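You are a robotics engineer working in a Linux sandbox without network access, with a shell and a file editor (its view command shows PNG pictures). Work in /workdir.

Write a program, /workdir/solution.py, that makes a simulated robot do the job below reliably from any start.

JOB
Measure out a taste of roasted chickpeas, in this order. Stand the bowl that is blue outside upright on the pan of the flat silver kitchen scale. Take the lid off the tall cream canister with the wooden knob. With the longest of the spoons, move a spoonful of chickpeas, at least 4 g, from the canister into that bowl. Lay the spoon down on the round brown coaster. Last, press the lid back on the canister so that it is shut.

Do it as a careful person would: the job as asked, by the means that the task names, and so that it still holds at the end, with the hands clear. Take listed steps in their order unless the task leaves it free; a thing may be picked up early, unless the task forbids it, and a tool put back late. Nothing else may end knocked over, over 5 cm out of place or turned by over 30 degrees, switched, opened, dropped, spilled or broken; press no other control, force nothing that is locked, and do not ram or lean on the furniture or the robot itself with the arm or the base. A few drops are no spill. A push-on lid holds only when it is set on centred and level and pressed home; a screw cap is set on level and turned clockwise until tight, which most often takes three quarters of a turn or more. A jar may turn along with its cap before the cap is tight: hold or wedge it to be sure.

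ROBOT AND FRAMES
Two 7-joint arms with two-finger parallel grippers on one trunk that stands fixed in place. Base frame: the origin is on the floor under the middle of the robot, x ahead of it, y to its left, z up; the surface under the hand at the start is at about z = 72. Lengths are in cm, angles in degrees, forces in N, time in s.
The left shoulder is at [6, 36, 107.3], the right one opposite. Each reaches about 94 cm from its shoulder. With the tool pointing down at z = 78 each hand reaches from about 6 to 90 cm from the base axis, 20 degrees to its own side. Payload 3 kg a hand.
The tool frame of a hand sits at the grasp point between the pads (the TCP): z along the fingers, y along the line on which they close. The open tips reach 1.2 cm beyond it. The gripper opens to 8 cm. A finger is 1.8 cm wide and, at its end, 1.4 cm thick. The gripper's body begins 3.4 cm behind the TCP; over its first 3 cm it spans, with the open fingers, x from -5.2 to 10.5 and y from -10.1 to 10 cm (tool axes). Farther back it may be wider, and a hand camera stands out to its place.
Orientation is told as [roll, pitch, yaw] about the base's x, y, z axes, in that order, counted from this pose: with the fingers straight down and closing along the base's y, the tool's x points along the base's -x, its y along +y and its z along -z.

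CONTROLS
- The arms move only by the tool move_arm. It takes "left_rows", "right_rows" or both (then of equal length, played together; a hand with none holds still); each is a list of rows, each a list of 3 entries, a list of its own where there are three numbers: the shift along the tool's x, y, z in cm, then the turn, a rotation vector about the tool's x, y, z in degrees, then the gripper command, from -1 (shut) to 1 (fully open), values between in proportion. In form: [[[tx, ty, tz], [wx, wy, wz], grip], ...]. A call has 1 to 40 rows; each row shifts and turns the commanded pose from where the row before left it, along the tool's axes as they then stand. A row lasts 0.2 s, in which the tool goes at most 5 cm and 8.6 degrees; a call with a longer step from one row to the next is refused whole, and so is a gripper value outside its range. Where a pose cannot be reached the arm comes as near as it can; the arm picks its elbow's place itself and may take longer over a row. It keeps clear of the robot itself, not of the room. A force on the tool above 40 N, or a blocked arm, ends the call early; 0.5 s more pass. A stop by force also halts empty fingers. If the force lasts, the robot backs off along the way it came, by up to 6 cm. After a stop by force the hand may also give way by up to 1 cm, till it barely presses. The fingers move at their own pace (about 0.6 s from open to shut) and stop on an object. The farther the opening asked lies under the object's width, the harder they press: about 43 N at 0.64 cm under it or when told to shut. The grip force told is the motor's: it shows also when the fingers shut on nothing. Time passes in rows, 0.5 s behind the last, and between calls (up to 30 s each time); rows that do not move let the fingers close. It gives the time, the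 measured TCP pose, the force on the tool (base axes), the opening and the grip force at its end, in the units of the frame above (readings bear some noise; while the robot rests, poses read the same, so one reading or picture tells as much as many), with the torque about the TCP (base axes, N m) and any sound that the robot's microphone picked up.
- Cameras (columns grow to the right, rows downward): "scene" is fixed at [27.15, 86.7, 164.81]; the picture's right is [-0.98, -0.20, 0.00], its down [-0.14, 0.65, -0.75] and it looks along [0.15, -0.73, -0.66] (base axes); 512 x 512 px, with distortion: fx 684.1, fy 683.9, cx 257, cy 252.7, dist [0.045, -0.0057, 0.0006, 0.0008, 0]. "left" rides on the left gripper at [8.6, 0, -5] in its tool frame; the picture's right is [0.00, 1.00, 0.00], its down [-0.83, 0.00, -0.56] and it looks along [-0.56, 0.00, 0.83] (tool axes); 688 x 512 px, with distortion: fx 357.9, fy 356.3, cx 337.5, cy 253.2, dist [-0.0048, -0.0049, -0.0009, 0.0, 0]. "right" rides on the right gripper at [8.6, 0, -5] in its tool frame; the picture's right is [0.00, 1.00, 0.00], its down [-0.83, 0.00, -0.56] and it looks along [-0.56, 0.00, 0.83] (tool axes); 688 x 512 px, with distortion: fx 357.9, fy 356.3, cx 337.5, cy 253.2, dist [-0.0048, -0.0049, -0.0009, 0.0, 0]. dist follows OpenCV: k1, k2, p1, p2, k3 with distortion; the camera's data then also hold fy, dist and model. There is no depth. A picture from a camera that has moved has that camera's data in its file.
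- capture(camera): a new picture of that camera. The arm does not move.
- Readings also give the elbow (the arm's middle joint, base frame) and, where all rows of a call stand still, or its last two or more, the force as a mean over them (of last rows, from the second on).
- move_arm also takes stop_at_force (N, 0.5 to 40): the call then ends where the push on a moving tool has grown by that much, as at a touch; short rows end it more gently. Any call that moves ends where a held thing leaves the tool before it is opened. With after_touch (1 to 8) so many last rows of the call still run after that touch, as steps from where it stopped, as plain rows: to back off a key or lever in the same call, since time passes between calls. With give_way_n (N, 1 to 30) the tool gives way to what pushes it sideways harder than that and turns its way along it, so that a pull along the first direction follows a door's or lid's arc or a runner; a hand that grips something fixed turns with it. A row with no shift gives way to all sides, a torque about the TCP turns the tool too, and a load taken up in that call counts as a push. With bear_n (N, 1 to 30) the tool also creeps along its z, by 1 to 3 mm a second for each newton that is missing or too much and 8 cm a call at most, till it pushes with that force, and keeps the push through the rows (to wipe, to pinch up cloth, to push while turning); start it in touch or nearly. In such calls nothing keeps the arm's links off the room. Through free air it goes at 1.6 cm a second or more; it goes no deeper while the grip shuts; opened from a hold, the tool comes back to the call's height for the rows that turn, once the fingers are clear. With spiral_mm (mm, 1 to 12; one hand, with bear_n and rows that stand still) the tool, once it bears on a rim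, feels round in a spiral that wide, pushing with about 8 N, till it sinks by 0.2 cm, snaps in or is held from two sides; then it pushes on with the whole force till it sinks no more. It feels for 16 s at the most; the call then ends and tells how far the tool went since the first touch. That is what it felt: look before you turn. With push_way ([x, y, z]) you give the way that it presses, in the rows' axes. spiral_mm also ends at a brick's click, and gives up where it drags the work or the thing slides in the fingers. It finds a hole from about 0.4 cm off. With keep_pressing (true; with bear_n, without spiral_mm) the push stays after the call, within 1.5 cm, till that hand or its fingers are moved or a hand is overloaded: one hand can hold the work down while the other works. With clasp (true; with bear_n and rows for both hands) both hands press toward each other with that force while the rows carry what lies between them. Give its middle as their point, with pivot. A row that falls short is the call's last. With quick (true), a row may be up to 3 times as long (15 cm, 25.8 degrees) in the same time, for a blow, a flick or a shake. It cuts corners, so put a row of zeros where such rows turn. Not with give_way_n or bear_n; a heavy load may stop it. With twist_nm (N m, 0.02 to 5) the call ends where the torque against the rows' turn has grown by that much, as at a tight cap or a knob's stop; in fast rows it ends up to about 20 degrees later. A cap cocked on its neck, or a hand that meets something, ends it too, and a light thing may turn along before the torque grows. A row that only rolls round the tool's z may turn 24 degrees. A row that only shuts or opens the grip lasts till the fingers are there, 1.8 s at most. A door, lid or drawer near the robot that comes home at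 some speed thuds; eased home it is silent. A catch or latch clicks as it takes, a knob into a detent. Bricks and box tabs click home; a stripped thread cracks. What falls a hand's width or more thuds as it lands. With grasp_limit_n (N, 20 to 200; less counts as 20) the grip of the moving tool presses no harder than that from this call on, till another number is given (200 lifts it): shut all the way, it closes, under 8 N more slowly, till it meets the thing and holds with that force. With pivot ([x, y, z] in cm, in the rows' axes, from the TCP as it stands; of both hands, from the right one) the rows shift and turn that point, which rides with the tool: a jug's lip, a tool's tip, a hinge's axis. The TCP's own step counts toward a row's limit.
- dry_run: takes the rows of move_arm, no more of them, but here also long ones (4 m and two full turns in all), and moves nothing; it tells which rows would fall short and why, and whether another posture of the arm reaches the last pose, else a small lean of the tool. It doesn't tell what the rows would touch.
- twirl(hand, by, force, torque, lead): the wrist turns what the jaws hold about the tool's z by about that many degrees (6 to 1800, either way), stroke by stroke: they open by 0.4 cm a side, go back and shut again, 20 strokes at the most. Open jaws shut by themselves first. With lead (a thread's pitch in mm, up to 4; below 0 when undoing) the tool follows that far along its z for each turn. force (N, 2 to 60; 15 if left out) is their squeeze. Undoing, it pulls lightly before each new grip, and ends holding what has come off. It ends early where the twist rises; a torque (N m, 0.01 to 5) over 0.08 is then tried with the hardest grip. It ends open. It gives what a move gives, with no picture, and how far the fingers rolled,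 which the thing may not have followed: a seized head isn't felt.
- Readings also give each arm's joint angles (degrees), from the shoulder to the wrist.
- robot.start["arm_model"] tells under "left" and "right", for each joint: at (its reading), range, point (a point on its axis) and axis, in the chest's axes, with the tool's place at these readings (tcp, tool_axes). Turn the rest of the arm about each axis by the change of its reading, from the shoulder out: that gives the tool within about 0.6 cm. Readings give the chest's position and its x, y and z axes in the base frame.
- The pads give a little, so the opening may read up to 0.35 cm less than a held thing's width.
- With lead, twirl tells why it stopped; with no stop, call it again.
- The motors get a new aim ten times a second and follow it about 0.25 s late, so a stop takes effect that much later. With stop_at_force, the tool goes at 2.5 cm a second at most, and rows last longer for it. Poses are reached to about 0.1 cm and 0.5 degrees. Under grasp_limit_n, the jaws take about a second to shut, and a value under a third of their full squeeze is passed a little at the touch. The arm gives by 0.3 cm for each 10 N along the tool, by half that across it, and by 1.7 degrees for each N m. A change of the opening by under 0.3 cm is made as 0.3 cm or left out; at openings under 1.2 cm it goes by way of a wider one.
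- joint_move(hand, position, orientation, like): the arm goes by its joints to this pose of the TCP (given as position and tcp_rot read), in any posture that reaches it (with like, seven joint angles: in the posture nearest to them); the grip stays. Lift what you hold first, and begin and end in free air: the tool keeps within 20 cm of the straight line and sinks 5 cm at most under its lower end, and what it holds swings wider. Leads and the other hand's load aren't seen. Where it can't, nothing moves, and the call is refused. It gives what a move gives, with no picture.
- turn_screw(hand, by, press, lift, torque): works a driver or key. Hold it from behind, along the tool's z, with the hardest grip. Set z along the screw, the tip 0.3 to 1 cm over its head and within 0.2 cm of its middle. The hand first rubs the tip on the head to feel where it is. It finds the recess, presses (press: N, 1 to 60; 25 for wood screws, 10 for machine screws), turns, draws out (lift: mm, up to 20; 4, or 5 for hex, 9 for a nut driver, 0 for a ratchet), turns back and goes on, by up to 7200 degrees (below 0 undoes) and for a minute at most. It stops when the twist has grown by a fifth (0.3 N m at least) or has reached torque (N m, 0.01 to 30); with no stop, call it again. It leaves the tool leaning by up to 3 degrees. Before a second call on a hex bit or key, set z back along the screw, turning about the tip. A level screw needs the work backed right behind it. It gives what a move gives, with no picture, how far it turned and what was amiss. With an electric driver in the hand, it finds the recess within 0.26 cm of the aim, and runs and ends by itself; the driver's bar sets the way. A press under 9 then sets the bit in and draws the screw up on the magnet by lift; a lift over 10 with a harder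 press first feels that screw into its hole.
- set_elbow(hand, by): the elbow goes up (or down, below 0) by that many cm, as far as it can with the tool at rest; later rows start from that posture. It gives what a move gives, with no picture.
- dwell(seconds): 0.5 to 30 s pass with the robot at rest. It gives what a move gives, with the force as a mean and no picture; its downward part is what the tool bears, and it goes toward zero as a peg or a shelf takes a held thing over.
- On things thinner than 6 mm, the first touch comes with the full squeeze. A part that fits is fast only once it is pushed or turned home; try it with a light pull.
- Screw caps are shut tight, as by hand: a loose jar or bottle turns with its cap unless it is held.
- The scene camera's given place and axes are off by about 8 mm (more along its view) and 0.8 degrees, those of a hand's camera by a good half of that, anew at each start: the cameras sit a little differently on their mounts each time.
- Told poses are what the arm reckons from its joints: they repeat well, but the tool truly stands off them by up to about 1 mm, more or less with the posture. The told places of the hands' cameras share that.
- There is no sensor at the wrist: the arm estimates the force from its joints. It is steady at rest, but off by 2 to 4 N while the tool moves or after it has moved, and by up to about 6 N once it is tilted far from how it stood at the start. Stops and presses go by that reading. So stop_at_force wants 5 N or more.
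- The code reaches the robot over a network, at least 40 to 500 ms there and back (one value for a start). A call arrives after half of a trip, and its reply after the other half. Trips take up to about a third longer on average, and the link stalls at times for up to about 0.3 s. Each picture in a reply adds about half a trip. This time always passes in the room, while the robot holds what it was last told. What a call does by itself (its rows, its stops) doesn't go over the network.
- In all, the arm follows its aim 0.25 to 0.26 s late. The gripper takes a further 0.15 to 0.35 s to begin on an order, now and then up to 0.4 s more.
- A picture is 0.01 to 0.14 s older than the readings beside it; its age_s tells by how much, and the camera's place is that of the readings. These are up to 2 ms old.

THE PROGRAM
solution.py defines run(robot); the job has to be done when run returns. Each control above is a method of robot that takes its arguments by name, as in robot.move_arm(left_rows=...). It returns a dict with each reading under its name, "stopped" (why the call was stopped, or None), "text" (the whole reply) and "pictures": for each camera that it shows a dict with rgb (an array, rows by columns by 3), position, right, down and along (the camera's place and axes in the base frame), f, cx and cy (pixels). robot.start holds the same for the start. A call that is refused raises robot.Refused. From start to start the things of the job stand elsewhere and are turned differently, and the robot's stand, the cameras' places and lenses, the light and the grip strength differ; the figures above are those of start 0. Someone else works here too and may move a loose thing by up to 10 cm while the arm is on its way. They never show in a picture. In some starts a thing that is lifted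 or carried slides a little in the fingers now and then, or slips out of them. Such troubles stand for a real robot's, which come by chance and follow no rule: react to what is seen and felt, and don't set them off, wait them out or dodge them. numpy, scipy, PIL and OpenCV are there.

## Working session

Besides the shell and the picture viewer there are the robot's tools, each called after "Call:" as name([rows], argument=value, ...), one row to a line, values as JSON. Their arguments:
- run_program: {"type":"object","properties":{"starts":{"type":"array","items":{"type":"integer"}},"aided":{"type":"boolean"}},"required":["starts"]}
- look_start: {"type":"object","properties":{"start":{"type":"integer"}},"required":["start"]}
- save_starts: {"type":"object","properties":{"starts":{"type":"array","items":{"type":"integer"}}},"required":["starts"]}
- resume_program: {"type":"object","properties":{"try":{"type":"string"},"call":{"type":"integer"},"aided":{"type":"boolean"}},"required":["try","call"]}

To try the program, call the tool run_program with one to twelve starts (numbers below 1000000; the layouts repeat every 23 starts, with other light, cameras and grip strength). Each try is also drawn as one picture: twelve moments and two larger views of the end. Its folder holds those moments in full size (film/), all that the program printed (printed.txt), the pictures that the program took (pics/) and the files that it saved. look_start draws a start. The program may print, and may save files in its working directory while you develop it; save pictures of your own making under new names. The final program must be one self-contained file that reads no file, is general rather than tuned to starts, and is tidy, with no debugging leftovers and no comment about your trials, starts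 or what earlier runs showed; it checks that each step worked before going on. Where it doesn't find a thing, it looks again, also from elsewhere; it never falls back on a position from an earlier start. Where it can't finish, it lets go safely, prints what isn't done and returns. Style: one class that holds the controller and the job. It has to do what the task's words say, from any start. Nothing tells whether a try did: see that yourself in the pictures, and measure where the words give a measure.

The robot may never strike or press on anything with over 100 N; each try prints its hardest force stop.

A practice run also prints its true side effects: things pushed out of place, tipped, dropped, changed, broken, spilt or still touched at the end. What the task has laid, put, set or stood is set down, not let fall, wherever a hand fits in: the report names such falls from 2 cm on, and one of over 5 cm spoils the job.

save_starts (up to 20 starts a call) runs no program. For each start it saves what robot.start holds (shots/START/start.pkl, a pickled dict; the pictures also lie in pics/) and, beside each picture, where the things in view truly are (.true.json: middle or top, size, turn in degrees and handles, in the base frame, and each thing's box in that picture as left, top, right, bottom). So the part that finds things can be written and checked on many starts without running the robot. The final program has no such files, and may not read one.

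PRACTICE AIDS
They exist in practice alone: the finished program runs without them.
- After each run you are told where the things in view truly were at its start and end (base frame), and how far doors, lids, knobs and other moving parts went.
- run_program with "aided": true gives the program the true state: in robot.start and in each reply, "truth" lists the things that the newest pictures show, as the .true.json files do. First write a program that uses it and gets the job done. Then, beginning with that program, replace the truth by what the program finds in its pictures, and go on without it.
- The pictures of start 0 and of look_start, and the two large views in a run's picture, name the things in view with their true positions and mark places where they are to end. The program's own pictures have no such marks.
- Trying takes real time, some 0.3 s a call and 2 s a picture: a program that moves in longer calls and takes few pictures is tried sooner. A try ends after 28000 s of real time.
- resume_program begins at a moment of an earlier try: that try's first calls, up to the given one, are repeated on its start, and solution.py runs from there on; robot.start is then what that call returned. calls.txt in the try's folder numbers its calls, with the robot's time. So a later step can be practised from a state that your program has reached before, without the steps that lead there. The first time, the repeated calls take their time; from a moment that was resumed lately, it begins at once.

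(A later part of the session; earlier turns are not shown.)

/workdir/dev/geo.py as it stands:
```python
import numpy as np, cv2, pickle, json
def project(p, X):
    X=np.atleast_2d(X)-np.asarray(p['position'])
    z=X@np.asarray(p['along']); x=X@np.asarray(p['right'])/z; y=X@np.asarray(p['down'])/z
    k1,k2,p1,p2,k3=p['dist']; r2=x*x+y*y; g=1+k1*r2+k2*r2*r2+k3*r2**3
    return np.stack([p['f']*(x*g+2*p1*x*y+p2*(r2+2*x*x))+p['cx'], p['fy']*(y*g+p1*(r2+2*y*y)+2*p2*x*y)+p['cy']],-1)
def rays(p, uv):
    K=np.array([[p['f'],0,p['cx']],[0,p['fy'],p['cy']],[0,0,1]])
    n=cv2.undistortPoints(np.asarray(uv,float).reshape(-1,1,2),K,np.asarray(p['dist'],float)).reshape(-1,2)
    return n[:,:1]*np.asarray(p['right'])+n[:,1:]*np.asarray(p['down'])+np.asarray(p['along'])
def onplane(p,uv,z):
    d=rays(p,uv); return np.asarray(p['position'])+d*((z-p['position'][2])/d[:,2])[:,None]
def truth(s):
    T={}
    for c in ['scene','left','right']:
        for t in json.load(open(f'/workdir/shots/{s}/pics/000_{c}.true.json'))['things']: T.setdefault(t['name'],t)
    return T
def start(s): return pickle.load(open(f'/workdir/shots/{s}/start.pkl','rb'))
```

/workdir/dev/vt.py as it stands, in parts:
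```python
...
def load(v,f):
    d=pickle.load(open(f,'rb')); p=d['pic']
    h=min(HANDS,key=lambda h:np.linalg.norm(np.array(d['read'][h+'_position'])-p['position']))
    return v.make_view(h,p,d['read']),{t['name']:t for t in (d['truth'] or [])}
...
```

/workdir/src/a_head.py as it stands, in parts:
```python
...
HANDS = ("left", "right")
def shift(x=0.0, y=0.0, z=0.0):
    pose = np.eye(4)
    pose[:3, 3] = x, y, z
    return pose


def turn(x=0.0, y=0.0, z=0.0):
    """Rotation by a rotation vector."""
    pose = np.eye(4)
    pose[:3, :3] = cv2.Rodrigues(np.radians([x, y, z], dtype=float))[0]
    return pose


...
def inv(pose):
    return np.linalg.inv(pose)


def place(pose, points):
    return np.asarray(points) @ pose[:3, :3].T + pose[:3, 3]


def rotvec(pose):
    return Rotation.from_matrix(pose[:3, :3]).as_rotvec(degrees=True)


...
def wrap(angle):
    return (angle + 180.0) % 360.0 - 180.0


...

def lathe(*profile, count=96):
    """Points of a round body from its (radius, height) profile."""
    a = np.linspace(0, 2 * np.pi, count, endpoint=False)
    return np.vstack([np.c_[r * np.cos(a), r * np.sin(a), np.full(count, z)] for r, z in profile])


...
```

```bash
cd /workdir; cat src/c_vision.py; cat dev/vt.py; cat dev/t1.py
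```

```text
    # ------------------------------------------------------------------ seeing

    def make_view(self, hand, picture, reading):
        """A picture with its camera data and the outlines that hide things in it."""
        told = np.eye(4)
        told[:3] = np.column_stack([picture[key] for key in ("right", "down", "along", "position")])
        told[:3, :3] = Rotation.from_matrix(told[:3, :3]).as_matrix()
        rgb = np.asarray(picture["rgb"], np.float32)
        view = {"hand": hand, "told": told, "camera": told @ self.mount_error[hand],
                "tool": self.tool_pose(reading, hand), "picture": picture,
                "log": np.log(cv2.GaussianBlur(rgb, (0, 0), 0.7) + 20), "hidden": np.zeros(rgb.shape[:2], np.uint8)}
        half = reading[hand + "_gripper_width"] / 2
        for side in (-1, 1):
            self.hide(view, view["hidden"], place(view["tool"], (FINGER + (0, half, 0)) * (1, side, 1)))
        return view

    @staticmethod
    def project(view, points, camera=None):
        local = place(inv(view["camera"] if camera is None else camera), points)
        lens = view["picture"]
        depth = np.maximum(local[..., 2], 0.5)
        x, y = local[..., 0] / depth, local[..., 1] / depth
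        k1, k2, p1, p2, k3 = lens["dist"]
        r2 = np.minimum(x * x + y * y, 2.0)
        gain = 1 + r2 * (k1 + r2 * (k2 + r2 * k3))
        return np.stack([lens["cx"] + lens["f"] * (x * gain + 2 * p1 * x * y + p2 * (r2 + 2 * x * x)),
                         lens["cy"] + lens["fy"] * (y * gain + 2 * p2 * x * y + p1 * (r2 + 2 * y * y))], -1)

    def hide(self, view, mask, points):
        hull = cv2.convexHull(np.round(self.project(view, points)).astype(np.int32))
        cv2.fillConvexPoly(mask, hull, 1)
        cv2.polylines(mask, [hull], True, 1, 7)

    @staticmethod
    def sample(image, pixels, outside=0.0):
        pixels = pixels.astype(np.float32)
        return cv2.remap(image, pixels[..., 0], pixels[..., 1], cv2.INTER_LINEAR,
                         borderMode=cv2.BORDER_CONSTANT, borderValue=(outside,) * 4)

    @staticmethod
    def trace(flat, points, spacing):
        """Evenly spaced points on the hull of a flattened body, with outward normals."""
        corners = cv2.convexHull(flat.astype(np.float32), returnPoints=False)[:, 0]
        corners = np.append(corners, corners[0])
        sides = np.diff(flat[corners], axis=0)
        lengths = np.linalg.norm(sides, axis=1) + 1e-9
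        ends = np.cumsum(lengths)
        count = int(np.clip(ends[-1] / spacing, 24, 160))
        at = (np.arange(count) + 0.5) * ends[-1] / count
        side = np.searchsorted(ends, at)
        back = ((ends[side] - at) / lengths[side])[:, None]
        traced = points[corners[side]] * back + points[corners[side + 1]] * (1 - back)
        return traced, sides[side, ::-1] * (1, -1) / lengths[side, None], flat[corners].astype(np.float32)

    def outline(self, flatten, name, spacing):
        """For each part of a thing, the points and normals of its visible outline."""
        parts = SHAPES[name]
        traced = [self.trace(flatten(part[0]), part[0], spacing) for part in parts]
        result = []
        for index, (points, normals, _) in enumerate(traced):
            keep = np.ones(len(points), bool)
            if parts[index][3]:
                probes = flatten(points) + 0.3 * spacing * normals
                for other in traced[:index] + traced[index + 1:]:
                    keep &= [cv2.pointPolygonTest(other[2], tuple(map(float, p)), False) < 0 for p in probes]
            result.append((points[keep], normals[keep]))
        return result

    def edges(self, view, name, pose, reach, hidden):
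        """Search up to `reach` cm across a thing's outline for edges in the picture."""
        px_per_cm = view["picture"]["f"] / np.linalg.norm(pose[:3, 3] - view["camera"][:3, 3])
        span = int(np.clip(reach * px_per_cm, 3, 45))
        steps = np.arange(-span - 1, span + 2)
        found = []
        outline = self.outline(lambda points: self.project(view, place(pose, points)), name, 4.0)
        for index, (points, normals) in enumerate(outline):
            contrast = SHAPES[name][index][1]
            pixels = self.project(view, place(pose, points))
            seen = np.zeros(0, bool)
            if len(points):
                seen = self.sample(hidden, pixels[:, None] + normals[:, None] * [[-3], [3]], 1).max(1) == 0
            if not seen.any():
                continue
            points, normals, pixels = points[seen], normals[seen], pixels[seen]
            line = pixels[:, None] + steps[:, None] * normals[:, None]
            aside = normals[:, None, ::-1] * (1, -1)
            profile = sum(self.sample(view["log"], line + k * aside, np.nan) for k in (-1.5, 0, 1.5)) @ contrast / 3
            drop = np.nan_to_num(profile[:, :-2] - profile[:, 2:])
            if contrast is MIRROR:
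                drop = np.maximum(drop, -0.6 * drop)
            peak = (drop[:, 1:-1] >= drop[:, :-2]) & (drop[:, 1:-1] > drop[:, 2:])
            merit = peak * drop[:, 1:-1] * np.exp(-0.7 * (steps[2:-2] / span) ** 2)
            rows, best = np.arange(len(points)), merit.argmax(1) + 1
            a, b, c = drop[rows, best - 1], drop[rows, best], drop[rows, best + 1]
            offset = steps[best + 1] + np.clip(0.5 * (c - a) / np.maximum(2 * b - a - c, 1e-6), -1, 1)
            found.append(np.c_[points, normals, pixels + offset[:, None] * normals,
                               merit.max(1) > 0.07, np.full(len(points), index)])
        return np.vstack(found) if found else np.zeros((0, 9))

    def misfit(self, view, pose, edges, camera=None):
        pixels = self.project(view, place(pose, edges[:, :3]), camera)
        return ((pixels - edges[:, 5:7]) * edges[:, 3:5]).sum(1)

    def fit(self, view, name, pose, reach=0.8, freedom=None, behind=()):
        """Refine a pose on the picture's edges.

        `freedom` is how far each of the six coordinates is expected to be off, and `behind`
        lists (name, pose) of things in front. Gives the pose, the share of the outline that
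        lies on edges, and those edges.
        """
        if freedom is None:
            freedom = {"scale": (2, 2, 0, 0, 0, 10), "spoon": (2, 2, 0, 15, 0, 10)}.get(name, (2, 2, 0, 0, 0, 0))
        basis = np.diag(freedom)[:, np.array(freedom) > 0]
        hidden = view["hidden"].copy()
        for other, other_pose in behind:
            for part in SHAPES[other]:
                self.hide(view, hidden, place(other_pose, part[0]))
        px_per_cm = view["picture"]["f"] / np.linalg.norm(pose[:3, 3] - view["camera"][:3, 3])
        start, x = pose, np.zeros(basis.shape[1])
        for span in (reach, reach / 2, reach / 4, 0.12):
            edges = self.edges(view, name, pose, span, hidden)
            strong = edges[edges[:, 7] > 0]
            if len(strong) < 20:
                return start, 0.0, strong
            width = max(0.6, 0.2 * span * px_per_cm)
            for _ in range(4):
                error = self.misfit(view, pose, strong)
                slope = np.column_stack([self.misfit(view, start @ nudge(basis @ (x + step)), strong) - error
                                         for step in 1e-3 * np.eye(len(x))]) / 1e-3
                weighted = slope.T / (1 + (error / width) ** 2)
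                x = x - np.linalg.solve(weighted @ slope + 4 * np.eye(len(x)), weighted @ error + 4 * x)
                pose = start @ nudge(basis @ x)
        agree = (edges[:, 7] > 0) & (np.abs(self.misfit(view, pose, edges)) < max(1.2, 0.08 * px_per_cm))
        shares = [agree[edges[:, 8] == index].mean() for index in np.unique(edges[:, 8])]
        return pose, float(min(agree.mean(), np.mean(shares))), edges[agree]

    @staticmethod
    def floor_grid(cell, z):
        x, y = np.meshgrid(np.arange(AREA[0], AREA[1], cell), np.arange(AREA[2], AREA[3], cell), indexing="ij")
        return np.dstack([x, y, np.full_like(x, z)])

    def edge_maps(self, view, contrast, z, cell):
        """How well the picture, laid on a level plane, shows an edge in each of 16 directions."""
        pixels = self.project(view, self.floor_grid(cell, z))
        flat = self.sample(cv2.GaussianBlur(view["log"] @ np.float32(contrast), (0, 0), 0.7), pixels)
        seen = cv2.erode(1 - self.sample(view["hidden"], pixels, 1), np.ones((5, 5), np.uint8))
        dx, dy = (-cv2.Sobel(flat, cv2.CV_32F, axis, 1 - axis) / 4 for axis in (0, 1))
        size = np.hypot(dx, dy) + 1e-6
        strength = seen * size ** 2 / (size ** 2 + 0.15 ** 2)
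        maps = []
        for angle in np.arange(16) * np.pi / 8:
            along = (np.float32(np.cos(angle)) * dx + np.float32(np.sin(angle)) * dy) / size
            along = np.maximum(along, -0.85 * along if contrast is MIRROR else 0)
            maps.append(cv2.dilate(strength * along ** 4, np.ones((3, 3), np.uint8)))
        return maps

    def candidates(self, view, name, foot):
        """Likely poses of a thing that stands at height `foot`, from a search of the whole picture."""
        cell, pad = 0.25, 60
        layers = []
        for part, (points, normals) in zip(SHAPES[name], self.outline(lambda p: p[:, :2], name, 0.6)):
            if part[2] is not None:
                maps = [np.pad(m, pad) for m in self.edge_maps(view, part[1], foot + part[2], cell)]
                every = 1 + len(points) // 48
                layers.append((maps, points[::every], np.degrees(np.arctan2(*normals[::every, ::-1].T))))
        rows, cols = np.array(layers[0][0][0].shape) - 2 * pad
        best, best_yaw = np.zeros((2, rows, cols), np.float32)
        for yaw in SEARCH_TURNS.get(name, [0]):
            score = np.ones((rows, cols), np.float32)
            for maps, points, angles in layers:
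                total = np.zeros_like(score)
                offsets = np.round(place(turn(z=yaw), points)[:, :2] / cell).astype(int) + pad
                for (i, j), way in zip(offsets, np.round((angles + yaw) / 22.5).astype(int) % 16):
                    total += maps[way][i:i + rows, j:j + cols]
                score *= total / len(points)
            best_yaw[score > best] = yaw
            best = np.maximum(best, score)
        best = cv2.GaussianBlur(best, (0, 0), 0.7) ** (1 / len(layers))
        poses = []
        while len(poses) < 3 and best.max() > 0.25:
            i, j = np.unravel_index(best.argmax(), best.shape)
            poses.append(shift(AREA[0] + i * cell, AREA[2] + j * cell, foot) @ turn(z=best_yaw[i, j]))
            best[max(i - 12, 0):i + 13, max(j - 12, 0):j + 13] = 0
        return poses

    def tone(self, view, pose, radius):
        """Median log colour on a disc, or NaN if it is out of the picture."""
        pixels = self.project(view, place(pose, lathe((0.4 * radius, 0), (0.7 * radius, 0), (radius, 0), count=16)))
        return np.median(self.sample(view["log"], pixels[None], np.nan)[0], axis=0)
import sys,time,pickle,json,glob
src=open('/workdir/src/a_head.py').read()+'''
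class V:
    mount_error={h:np.eye(4) for h in HANDS}
    @staticmethod
    def tool_pose(reading, hand):
        pose = shift(*reading[hand + "_position"])
        pose[:3, :3] = Rotation.from_euler("xyz", reading[hand + "_tcp_rot"], degrees=True).as_matrix()
        return pose @ turn(y=180)
'''+open('/workdir/src/c_vision.py').read()
exec(src)
from geo import truth,start
NAMES={'bowl':'rinsing bowl','scale':'kitchen scale pan','coaster':'coaster','canister':'chickpea canister','lid':'lid','spoon':'spoon'}
def tpose(T,name):
    t=T[NAMES[name]]
    if name=='scale': return shift(t['top'][0]-1.8,t['top'][1],72)
    return shift(t['centre'][0],t['centre'][1],t['centre'][2]-t['size'][2]/2)@turn(z=t['yaw'] if name=='spoon' else 0)
def load(v,f):
    d=pickle.load(open(f,'rb')); p=d['pic']
    h=min(HANDS,key=lambda h:np.linalg.norm(np.array(d['read'][h+'_position'])-p['position']))
    return v.make_view(h,p,d['read']),{t['name']:t for t in (d['truth'] or [])}
def draw(v,view,items,k=1):
    im=cv2.resize(view['picture']['rgb'][...,::-1],None,fx=k,fy=k,interpolation=cv2.INTER_CUBIC)
    for c in cv2.findContours(view['hidden'],cv2.RETR_LIST,cv2.CHAIN_APPROX_SIMPLE)[0]: cv2.polylines(im,[c*k],True,(255,0,255),1)
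    for name,pose in items:
        for pts,_ in v.outline(lambda p:v.project(view,place(pose,p)),name,4.0):
            for u in v.project(view,place(pose,pts)): cv2.circle(im,tuple(np.round((u+0.5)*k-0.5).astype(int)),0 if k<3 else 1,(0,255,0),-1)
    return im
from vt import *
v=V()
for s in [1,2,3,5]:
  T=truth(s)
  for n in ['v1l','v1r','v2l','v2r']:
    view,_=load(v,f'../runs/007_start{s}/{n}.pkl'); o=[]; t0=time.time()
    for name in ['bowl','scale','coaster','lid','spoon']:
        tp=tpose(T,name); c=[v.fit(view,name,p) for p in v.candidates(view,name,tp[2,3])]
        o.append(name+':'+' '.join(f'{q:.2f}/{len(e)}'+(f'({p[0,3]-tp[0,3]:.1f},{p[1,3]-tp[1,3]:.1f})' if apart(p,tp)<2 else 'X') for p,q,e in c))
    print(s,n,f'{time.time()-t0:.1f}s',' | '.join(o))
```

```bash
cd /workdir; cat dev/base.py; cat dev/e5.py; cat dev/geo.py; cat dev/tile.py
```

```text
import json, pickle
import numpy as np
import cv2
from scipy.spatial.transform import Rotation as Rot

R0 = np.diag([-1.0, 1.0, -1.0])
def rpy(r, p, y):
    return Rot.from_euler('xyz', [r, p, y], degrees=True).as_matrix() @ R0
def rz(a): return Rot.from_euler('z', a, degrees=True).as_matrix()
def ry(a): return Rot.from_euler('y', a, degrees=True).as_matrix()
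def rx(a): return Rot.from_euler('x', a, degrees=True).as_matrix()
def A(*a): return np.array(a, float)

class Dev:
    def __init__(s, robot):
        s.r = robot; s.last = robot.start; s.truth = {}
        s.grip = {h: (1.0 if robot.start[h+'_gripper_width'] > 7.5 else -1.0) for h in ('left','right')}
        s.note(robot.start); s.n = 0
    def note(s, d):
        if 'left_position' in d: s.last = d
        t = d.get('truth')
        if t:
            for x in (t['things'] if isinstance(t, dict) else t): s.truth[x['name']] = x
        return d
    def pose(s, h):
        return np.array(s.last[h+'_position'], float), rpy(*s.last[h+'_tcp_rot'])
    def rows(s, h, way, step=4.0, turn=8.0, grip=None):
        p, R = s.pose(h); out = []
        g = s.grip[h] if grip is None else grip
        for q, Q in way:
            if Q is None: Q = R
            q = np.array(q, float)
            w = Rot.from_matrix(R.T @ Q).as_rotvec()
            n = max(1, int(np.ceil(max(np.linalg.norm(q-p)/step, np.degrees(np.linalg.norm(w))/turn) - 1e-6)))
            d = (q-p)/n; dR = Rot.from_rotvec(w/n).as_matrix()
            for i in range(n):
                out.append([(R.T@d).tolist(), np.degrees(w/n).tolist(), g]); R = R@dR
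            p, R = q, Q
        return out
    def go(s, h, way, step=4.0, turn=8.0, grip=None, tag='', **kw):
        if grip is not None: s.grip[h] = grip
        rows = s.rows(h, way, step, turn)
        while rows:
            d = s.note(s.r.move_arm(**{h+'_rows': rows[:40]}, **kw)); rows = rows[40:]
            if d['stopped']: break
        s.show(h, tag, way[-1][0]); return d
    def show(s, h, tag='', aim=None):
        d = s.last
        print(f"{tag} t={d['clock']} {h} p={d[h+'_position']} r={d[h+'_tcp_rot']} F={d[h+'_wrist_force']} M={d[h+'_moment']} w={d[h+'_gripper_width']} g={d[h+'_gripper_force']} q={d[h+'_joint angles']}", '' if aim is None else f'err={np.round(np.array(d[h+"_position"])-aim,2)}', d['stopped'] or '', [l for l in d['text'].split('\n') if 'ound' in l] or '')
    def jaw(s, h, g, **kw):
        s.grip[h] = g
        d = s.note(s.r.move_arm(**{h+'_rows': [[[0,0,0],[0,0,0],g]]*3}, **kw)); s.show(h, 'jaw'); return d
    def shot(s, cam, name):
        d = s.note(s.r.capture(camera=cam))
        pic = d['pictures'][cam]
        pickle.dump({'pic': pic, 'truth': d.get('truth'), 'read': {k: v for k, v in s.last.items() if k not in ('pictures','text','truth')}}, open(f'{name}.pkl', 'wb'))
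        cv2.imwrite(f'{name}.png', pic['rgb'][..., ::-1])
        return pic
    def view(s, target, dist, head, tilt=0.0):
        """tool pose whose camera looks at target from dist; head: heading of tool x when vertical; tilt: extra pitch"""
        R = rz(head+180) @ ry(34+tilt) @ R0
        cam = np.array(target, float) - dist * (R @ A(-0.56, 0, 0.83))
        return cam - R @ A(8.6, 0, -5), R

def frame(x, z):
    z = np.array(z, float); z /= np.linalg.norm(z)
    x = np.array(x, float); x = x - z*(x@z); x /= np.linalg.norm(x)
    return np.stack([x, np.cross(z, x), z], 1)
def hd(a): return A(np.cos(np.radians(a)), np.sin(np.radians(a)), 0)
UP = A(0,0,1)
def camlook(cam, target, down):
    """tool pose for a camera at cam looking at target, picture-down along down"""
    al = np.array(target, float) - cam; al /= np.linalg.norm(al)
    dn = np.array(down, float); dn = dn - al*(dn@al); dn /= np.linalg.norm(dn)
    R = frame(-0.828*dn - 0.561*al, -0.561*dn + 0.828*al)
    return cam - R @ A(8.6,0,-5), R
def brief(t): return {k: t[k] for k in ('name','centre','yaw','tilt','foot_top_z') if k in t}
def both(s, L, Rr):
    a = s.rows('left', [L]); b = s.rows('right', [Rr]); n = max(len(a), len(b))
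    z = lambda h: [[0,0,0],[0,0,0],s.grip[h]]
    a += [z('left')]*(n-len(a)); b += [z('right')]*(n-len(b))
    s.note(s.r.move_arm(left_rows=a, right_rows=b)); s.show('left'); s.show('right')
def run(robot):
    s = Dev(robot); T = s.truth
    both(s, (A(48,16,112), rpy(0,18,0)), (A(48,-16,112), rpy(0,18,0)))
    s.shot('left','v1l'); s.shot('right','v1r')
    both(s, (A(65,16,108), rpy(0,13,0)), (A(65,-16,108), rpy(0,13,0)))
    s.shot('left','v2l'); s.shot('right','v2r')
    c = np.array(T['lid']['handles'][0])
    if round(c[0],1) not in (66.4, 69.8, 69.9, 67.8): return
    both(s, (A(45,40,108), rpy(0,0,0)), (c+[0,0,12], rpy(0,0,0)))
    s.shot('right', 'k12')
    s.go('right', [(c+[0,0,4], None)], grip=0.2); s.shot('right', 'k4')
    c = np.array(T['lid']['handles'][0])
    s.go('right', [(c+[0,0,3], None), (c+[0,0,0.1], rpy(0,0,0))], step=1, tag='down')
    s.jaw('right', -1); s.shot('right', 'kgrip'); print(brief(T['lid']), brief(T['chickpea canister']))
    g = c + [0,0,0.1]; R = rpy(0,0,0)
    s.go('right', [(g+[0,0,1], R)], step=0.1, stop_at_force=4, tag='pull')
    s.go('right', [(g+[0,0,2.5], R)], step=1, tag='up'); s.shot('right', 'kup'); print(brief(T['lid']), brief(T['chickpea canister']))
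    dirn = hd({66.4:0, 69.8:90, 69.9:180, 67.8:-45}.get(round(c[0],1), 0))
    for off in (0.15, 0.3, 0.5):
        s.go('right', [(g+off*dirn+[0,0,2], R)], step=1)
        s.go('right', [(g+off*dirn+[0,0,-0.5], R)], step=0.2, stop_at_force=8, tag=f'off{off}')
        s.shot('right', f'koff{off}'); print(brief(T['lid']), brief(T['chickpea canister']))
        p, _ = s.pose('right')
        if off < 0.5: s.go('right', [(A(p[0],p[1],g[2]+2), R)], step=1)
    d = s.note(robot.move_arm(right_rows=[[[0,0,0],[0,0,0],-1]]*5, bear_n=12, spiral_mm=7)); s.show('right', 'spiral'); print(d['text'][-400:], {k:v for k,v in d.items() if 'left' not in k and 'right' not in k and k not in ('text','truth','pictures')})
    s.shot('right', 'kspiral'); print(brief(T['lid']), brief(T['chickpea canister']))
    d = s.note(robot.move_arm(right_rows=[[[0,0,0],[0,0,0],-1]]*8, bear_n=28)); s.show('right', 'press'); print({k:v for k,v in d.items() if 'left' not in k and 'right' not in k and k not in ('text','truth','pictures')})
    s.shot('right', 'kpress'); print(brief(T['lid']), brief(T['chickpea canister']))
    p, R = s.pose('right')
    s.go('right', [(p+[0,0,1], R)], step=0.1, stop_at_force=5, tag='pull')
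    s.shot('right', 'kpull'); print(brief(T['lid']), brief(T['chickpea canister']))
import numpy as np, cv2, pickle, json
def project(p, X):
    X=np.atleast_2d(X)-np.asarray(p['position'])
    z=X@np.asarray(p['along']); x=X@np.asarray(p['right'])/z; y=X@np.asarray(p['down'])/z
    k1,k2,p1,p2,k3=p['dist']; r2=x*x+y*y; g=1+k1*r2+k2*r2*r2+k3*r2**3
    return np.stack([p['f']*(x*g+2*p1*x*y+p2*(r2+2*x*x))+p['cx'], p['fy']*(y*g+p1*(r2+2*y*y)+2*p2*x*y)+p['cy']],-1)
def rays(p, uv):
    K=np.array([[p['f'],0,p['cx']],[0,p['fy'],p['cy']],[0,0,1]])
    n=cv2.undistortPoints(np.asarray(uv,float).reshape(-1,1,2),K,np.asarray(p['dist'],float)).reshape(-1,2)
    return n[:,:1]*np.asarray(p['right'])+n[:,1:]*np.asarray(p['down'])+np.asarray(p['along'])
def onplane(p,uv,z):
    d=rays(p,uv); return np.asarray(p['position'])+d*((z-p['position'][2])/d[:,2])[:,None]
def truth(s):
    T={}
    for c in ['scene','left','right']:
        for t in json.load(open(f'/workdir/shots/{s}/pics/000_{c}.true.json'))['things']: T.setdefault(t['name'],t)
    return T
def start(s): return pickle.load(open(f'/workdir/shots/{s}/start.pkl','rb'))
import sys,cv2,numpy as np
# tile.py out cols scale files...
out,cols,sc=sys.argv[1],int(sys.argv[2]),float(sys.argv[3])
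ims=[]
for f in sys.argv[4:]:
    crop=None
    if ':' in f: f,c=f.split(':'); crop=list(map(int,c.split(',')))
    im=cv2.imread(f)
    if crop: im=im[crop[1]:crop[3],crop[0]:crop[2]]
    im=cv2.resize(im,None,fx=sc,fy=sc,interpolation=cv2.INTER_AREA if sc<1 else cv2.INTER_CUBIC)
    p=f.split('/'); cv2.putText(im,(p[1].split('_start')[-1]+' ' if len(p)>2 else '')+p[-1][:-4],(3,14),0,0.45,(0,255,255),1); ims.append(im)
H=max(i.shape[0] for i in ims);W=max(i.shape[1] for i in ims)
rows=(len(ims)+cols-1)//cols
M=np.zeros((rows*H,cols*W,3),np.uint8)
for k,i in enumerate(ims): M[k//cols*H:k//cols*H+i.shape[0],k%cols*W:k%cols*W+i.shape[1]]=i
cv2.imwrite(out,M)
```

View /workdir/start0/pics/000_scene.png

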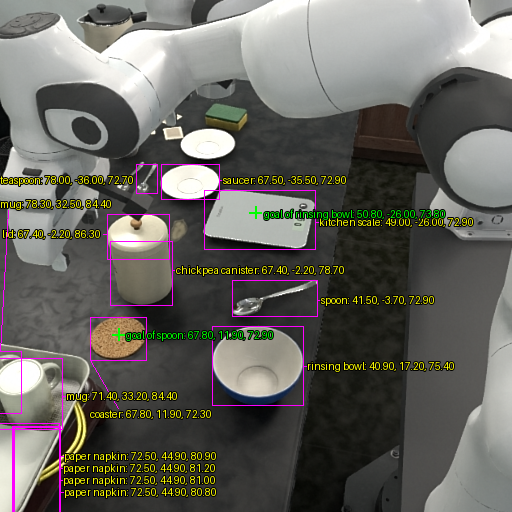

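```bash
cd /workdir; python3 dev/tile.py dev/m0.png 2 1 runs/007_start1/v1l.png runs/007_start1/v1r.png runs/007_start1/v2l.png runs/007_start1/v2r.png; python3 - <<'E'
import pickle,json
s=pickle.load(open('shots/0/start.pkl','rb'))
print(s.keys()); print(json.dumps(s['arm_model'])[:2500])
E
```

```text
dict_keys(['stopped', 'text', 'clock', 'left_position', 'left_tcp_rot', 'left_wrist_force', 'left_moment', 'left_gripper_width', 'left_gripper_force', 'left_joint angles', 'left_elbow', 'right_position', 'right_tcp_rot', 'right_wrist_force', 'right_moment', 'right_gripper_width', 'right_gripper_force', 'right_joint angles', 'right_elbow', 'chest position', 'chest axes', 'pictures', 'arm_model'])
{"left": {"at": [6.5, 4.89, 3.13, 109.26, -0.26, 65.94, 9.69], "range": [[-164.0, 164.0], [-99.0, 99.0], [-164.0, 164.0], [6.0, 174.0], [-164.0, 164.0], [-33.0, 179.0], [-209.0, 119.0]], "point": [[6.0, 36.0, 0.0], [6.0, 36.0, 0.0], [8.68, 35.69, 31.49], [16.78, 34.32, 30.78], [54.65, 27.86, 22.61], [54.65, 27.86, 22.61], [63.31, 26.37, 11.89]], "axis": [[0.0, 0.0, -1.0], [0.1133, 0.9936, 0.0], [-0.0847, 0.0097, -0.9964], [0.1672, 0.9859, -0.0047], [-0.8994, 0.1544, 0.409], [0.169, 0.9856, -0.0005], [0.0014, 0.0003, 1.0]], "slides": [false, false, false, false, false, false, false], "tcp": [63.29, 26.36, 1.89], "tool_axes": [[-1.0, 0.0006, 0.0014], [0.0006, 1.0, -0.0003], [-0.0014, -0.0003, -1.0]]}, "right": {"at": [10.36, 11.23, 4.45, 111.8, -1.05, 57.04, 15.31], "range": [[-164.0, 164.0], [-99.0, 99.0], [-164.0, 164.0], [6.0, 174.0], [-164.0, 164.0], [-33.0, 179.0], [-209.0, 119.0]], "point": [[6.0, -36.0, 0.0], [6.0, -36.0, 0.0], [12.05, -34.89, 31.0], [19.87, -32.81, 29.39], [55.31, -23.28, 15.41], [55.31, -23.28, 15.41], [63.8, -20.96, 4.7]], "axis": [[0.0, 0.0, 1.0], [-0.1798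, 0.9837, 0.0], [0.1915, 0.035, 0.9809], [-0.2542, 0.967, 0.0151], [0.8091, 0.2212, -0.5444], [-0.2638, 0.9646, -0.0003], [-0.0004, -0.0004, -1.0]], "slides": [false, false, false, false, false, false, false], "tcp": [63.79, -20.97, -5.3], "tool_axes": [[-1.0, 0.0002, 0.0004], [0.0002, 1.0, -0.0004], [-0.0004, -0.0004, -1.0]]}}
```

View /workdir/dev/m0.png

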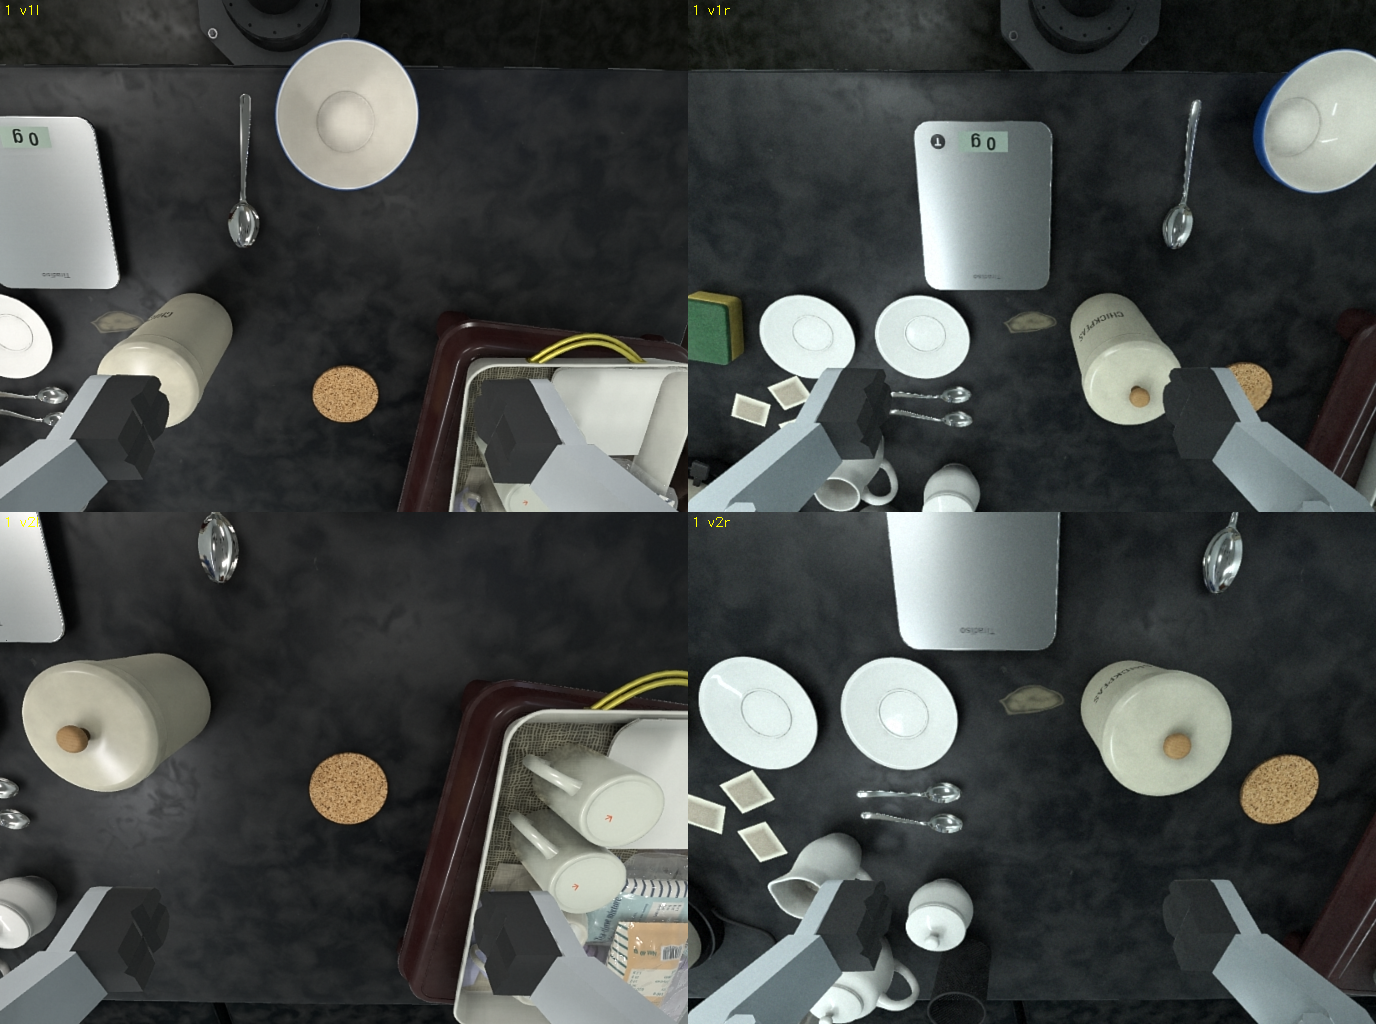

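```bash
cd /workdir; ls runs/005_start0 runs/006_start0 runs/004_start0 runs/003_start0| tr '\n' ' '; python3 dev/tile.py dev/m0.png 2 1 runs/005_start0/s_side.png runs/006_start0/c2.png runs/006_start0/c1l.png runs/005_start0/s_lift.png; python3 - <<'E'
import pickle,numpy as np
S=[pickle.load(open(f'shots/{s}/start.pkl','rb')) for s in range(40)]
for k in ['left_position','right_position','left_tcp_rot','right_tcp_rot','left_gripper_width','right_gripper_width','chest position']:
    a=np.array([s[k] for s in S]); print(k,a.min(0),a.max(0))
E
```

```text
runs/003_start0: a_above.pkl a_above.png a_down.pkl a_down.png a_grip.pkl a_grip.png a_in1.pkl a_in1.png a_in2.pkl a_in2.png a_in3.pkl a_in3.png a_pulled.pkl a_pulled.png a_sp1.pkl a_sp1.png a_sp2.pkl a_sp2.png calls.txt film film.png pics printed.txt solution.py  runs/004_start0: b_carry.pkl b_carry.png b_grip.pkl b_grip.png b_lift.pkl b_lift.png b_scale.pkl b_scale.png b_set.pkl b_set.png calls.txt film film.png l_down.pkl l_down.png pics printed.txt s_down.pkl s_down.png s_grip.pkl s_grip.png s_lift.pkl s_lift.png s_pre.pkl s_pre.png s_scene.pkl s_scene.png s_side.pkl s_side.png solution.py  runs/005_start0: calls.txt film film.png pics printed.txt s_down.pkl s_down.png s_grip.pkl s_grip.png s_lift.pkl s_lift.png s_pre.pkl s_pre.png s_pre0.pkl s_pre0.png s_scene.pkl s_scene.png s_side.pkl s_side.png solution.py  runs/006_start0: c0.pkl c0.png c1.pkl c1.png c1l.pkl c1l.png c2.pkl c2.png c3.pkl c3.png c4.pkl c4.png c5.pkl c5.png c5r.pkl c5r.png c6.pkl c6.png c7.pkl c7.png calls.txt film film.png pics printed.txt solution.py left_position [41.56 13.44 98.87] [ 65.06  38.13 109.48]
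right_position [ 40.65 -32.71  98.62] [ 65.37  -3.92 109.52]
left_tcp_rot [-0.1 -0.1 -0.1] [0.1 0.1 0.2]
right_tcp_rot [-0.1 -0.1 -0.1] [0.1 0.1 0.1]
left_gripper_width 7.99 8.01
right_gripper_width 7.99 8.01
chest position [-3.0000e-02 -2.0000e-02  1.0729e+02] [2.0000e-02 2.0000e-02 1.0732e+02]
```

View /workdir/dev/m0.png

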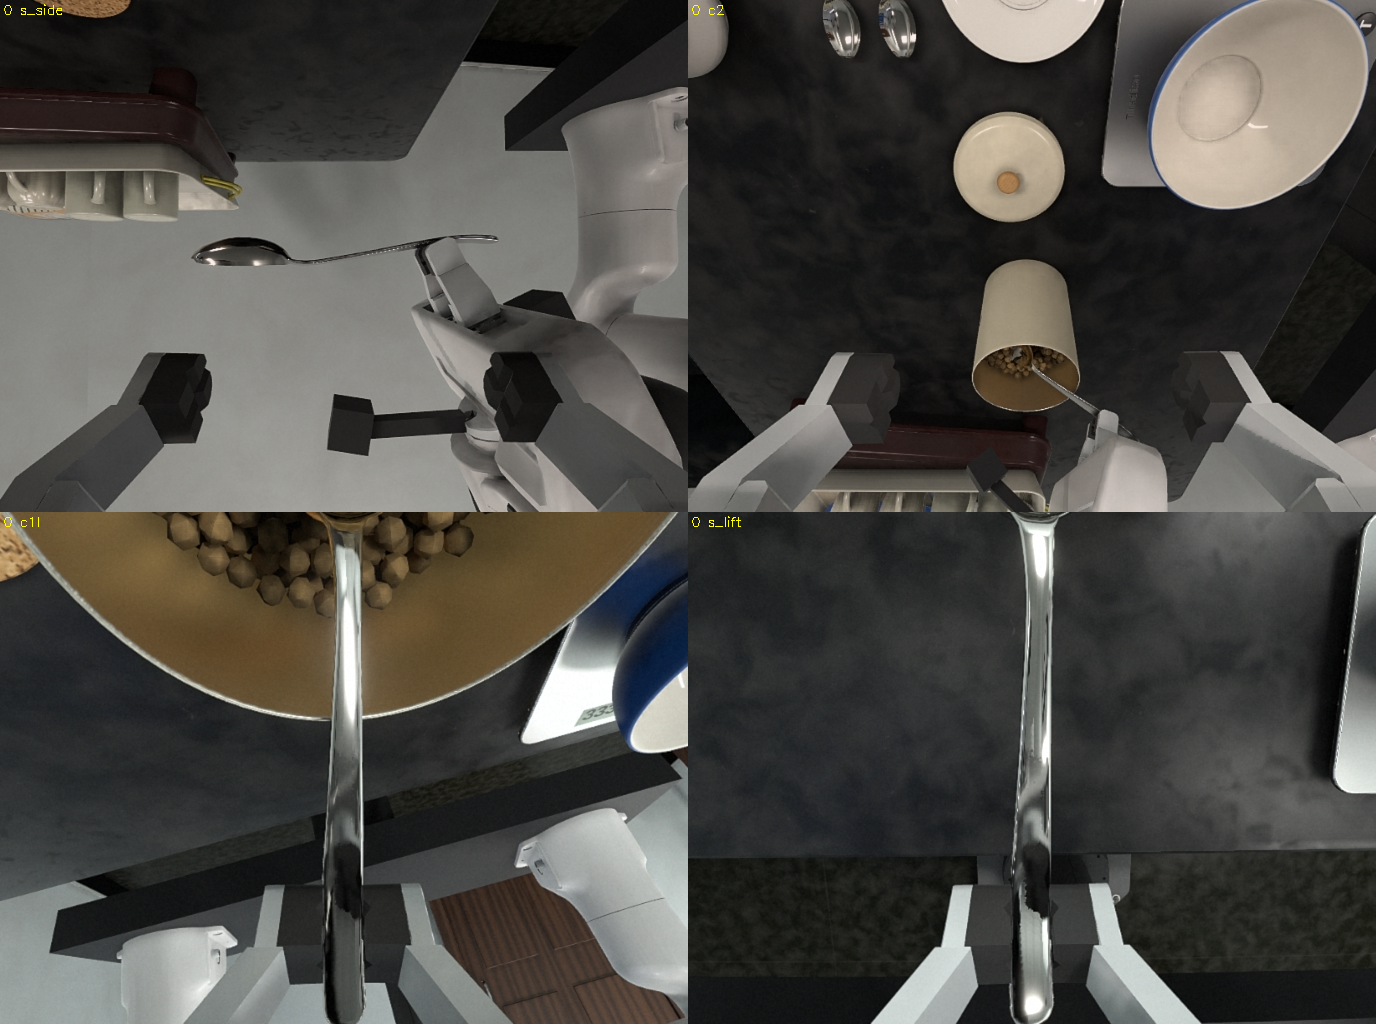

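```bash
cd /workdir; cat > src/b_motion.py <<'E'


class TasteJob:
    """The controller of both arms and the job that it does."""

    def __init__(self, robot):
        self.robot = robot
        self.reading = dict(robot.start)
        self.opening = {hand: OPEN for hand in HANDS}
        self.mount_error = {hand: np.eye(4) for hand in HANDS}
        self.things = {}
        self.clutter = None
        self.hand = None
        self.held = None
        self.in_hand = np.eye(4)

    # ------------------------------------------------------------------ moving

    @staticmethod
    def tool_pose(reading, hand):
        pose = shift(*reading[hand + "_position"])
        pose[:3, :3] = Rotation.from_euler("xyz", reading[hand + "_tcp_rot"], degrees=True).as_matrix()
        return pose @ DOWN

    def tool(self, hand=None):
        return self.tool_pose(self.reading, hand or self.hand)

    def play(self, paths, **options):
        """Lead hands through lists of poses, one a row; False if the robot stopped early."""
        length = max(map(len, paths.values()))
        for first in range(0, length, 40):
            rows = {}
            for hand, path in paths.items():
                poses = [self.tool(hand)] + (path + [path[-1]] * length)[first:min(first + 40, length)]
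                steps = [inv(a) @ b for a, b in zip(poses, poses[1:])]
                rows[hand + "_rows"] = [[step[:3, 3].tolist(), rotvec(step).tolist(), self.opening[hand] / 4 - 1]
                                        for step in steps]
            self.reading = self.robot.move_arm(**rows, **options)
            if self.reading["stopped"] or any(
                    not alike(self.tool(hand), path[min(first + 40, len(path)) - 1], 0.9, 3.0)
                    for hand, path in paths.items()):
                return False
        return True

    @staticmethod
    def attitude(hand, pose):
        """The tool's tilt and its yaw, counted so that the wrist never turns through its stop."""
        level = pose @ DOWN
        yaw = np.degrees(np.arctan2(level[1, 0] - level[0, 1], level[0, 0] + level[1, 1]))
        x, y, _ = pose[:3, 3] - SHOULDER[hand]
        middle = np.degrees(np.arctan2(y, x)) + WRIST_MIDDLE[hand]
        return np.append(rotvec(turn(z=-yaw) @ level)[:2], middle + wrap(yaw - middle))

    def route(self, hand, goals, step=3.0, spin=7.0, pivot=(0, 0, 0)):
        """Poses through the goals, on which the point `pivot` of the tool's frame goes straight."""
        poses = [self.tool(hand)]
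        for goal in goals:
            a, b = (np.append(place(pose, pivot), self.attitude(hand, pose)) for pose in (poses[-1], goal))
            count = int(max(np.linalg.norm((b - a)[:3]) / step, np.linalg.norm((b - a)[3:]) / spin)) + 1
            for mix in np.linspace(a, b, count + 1)[1:]:
                poses.append(shift(*mix[:3]) @ turn(z=mix[5]) @ turn(*mix[3:5]) @ DOWN @ inv(shift(*pivot)))
        return poses[1:]

    def move(self, goals, step=3.0, spin=7.0, pivot=(0, 0, 0), **options):
        return self.play({self.hand: self.route(self.hand, goals, step, spin, pivot)}, **options)
E
python3 - <<'E'
p='/workdir/src/a_head.py'
s=open(p).read()
s=s.replace('''def lathe(*profile''','''def alike(a, b, distance, angle=180.0):
    step = inv(a) @ b
    return np.linalg.norm(step[:3, 3]) < distance and np.linalg.norm(rotvec(step)) <= angle


def lathe(*profile''')
s+='''
DOWN = turn(y=180)
OPEN = 8.0
SHOULDER = {"left": np.array([6.0, 36.0, 107.3]), "right": np.array([6.0, -36.0, 107.3])}
WRIST_MIDDLE = {"left": -45.0, "right": 45.0}
'''
open(p,'w').write(s)
E
cat > dev/e6.py <<'E'

import pickle
def run(robot):
    j = TasteJob(robot)
    for k,(x,y,z,yaw,pitch) in enumerate([(48,16,112,0,18),(65,16,108,0,13),(58,24,110,-90,8),(32,52,115,0,0)]):
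        paths={h:j.route(h,[shift(x,s*y,z)@turn(z=s*yaw)@turn(y=pitch)@DOWN]) for h,s in zip(HANDS,(1,-1))}
        ok=j.play(paths)
        print(k,ok,j.reading['clock'],j.reading['stopped'],list(j.reading.get('pictures',{})), np.round(j.reading['left_joint angles']).astype(int).tolist() if k>1 else '')
        for h in HANDS:
            d=robot.capture(camera=h)
            pickle.dump({'pic':d['pictures'][h],'truth':d.get('truth'),'read':{k:v for k,v in j.reading.items() if k not in('pictures','text','truth')}},open(f'v{k+1}{h[0]}.pkl','wb'))
            cv2.imwrite(f'v{k+1}{h[0]}.png',d['pictures'][h]['rgb'][...,::-1])
    print(list(d.keys())[:6],len(d))
E
cat src/a_head.py src/b_motion.py dev/e6.py > solution.py; python3 -c "import solution"
```

```text
(no output)
```

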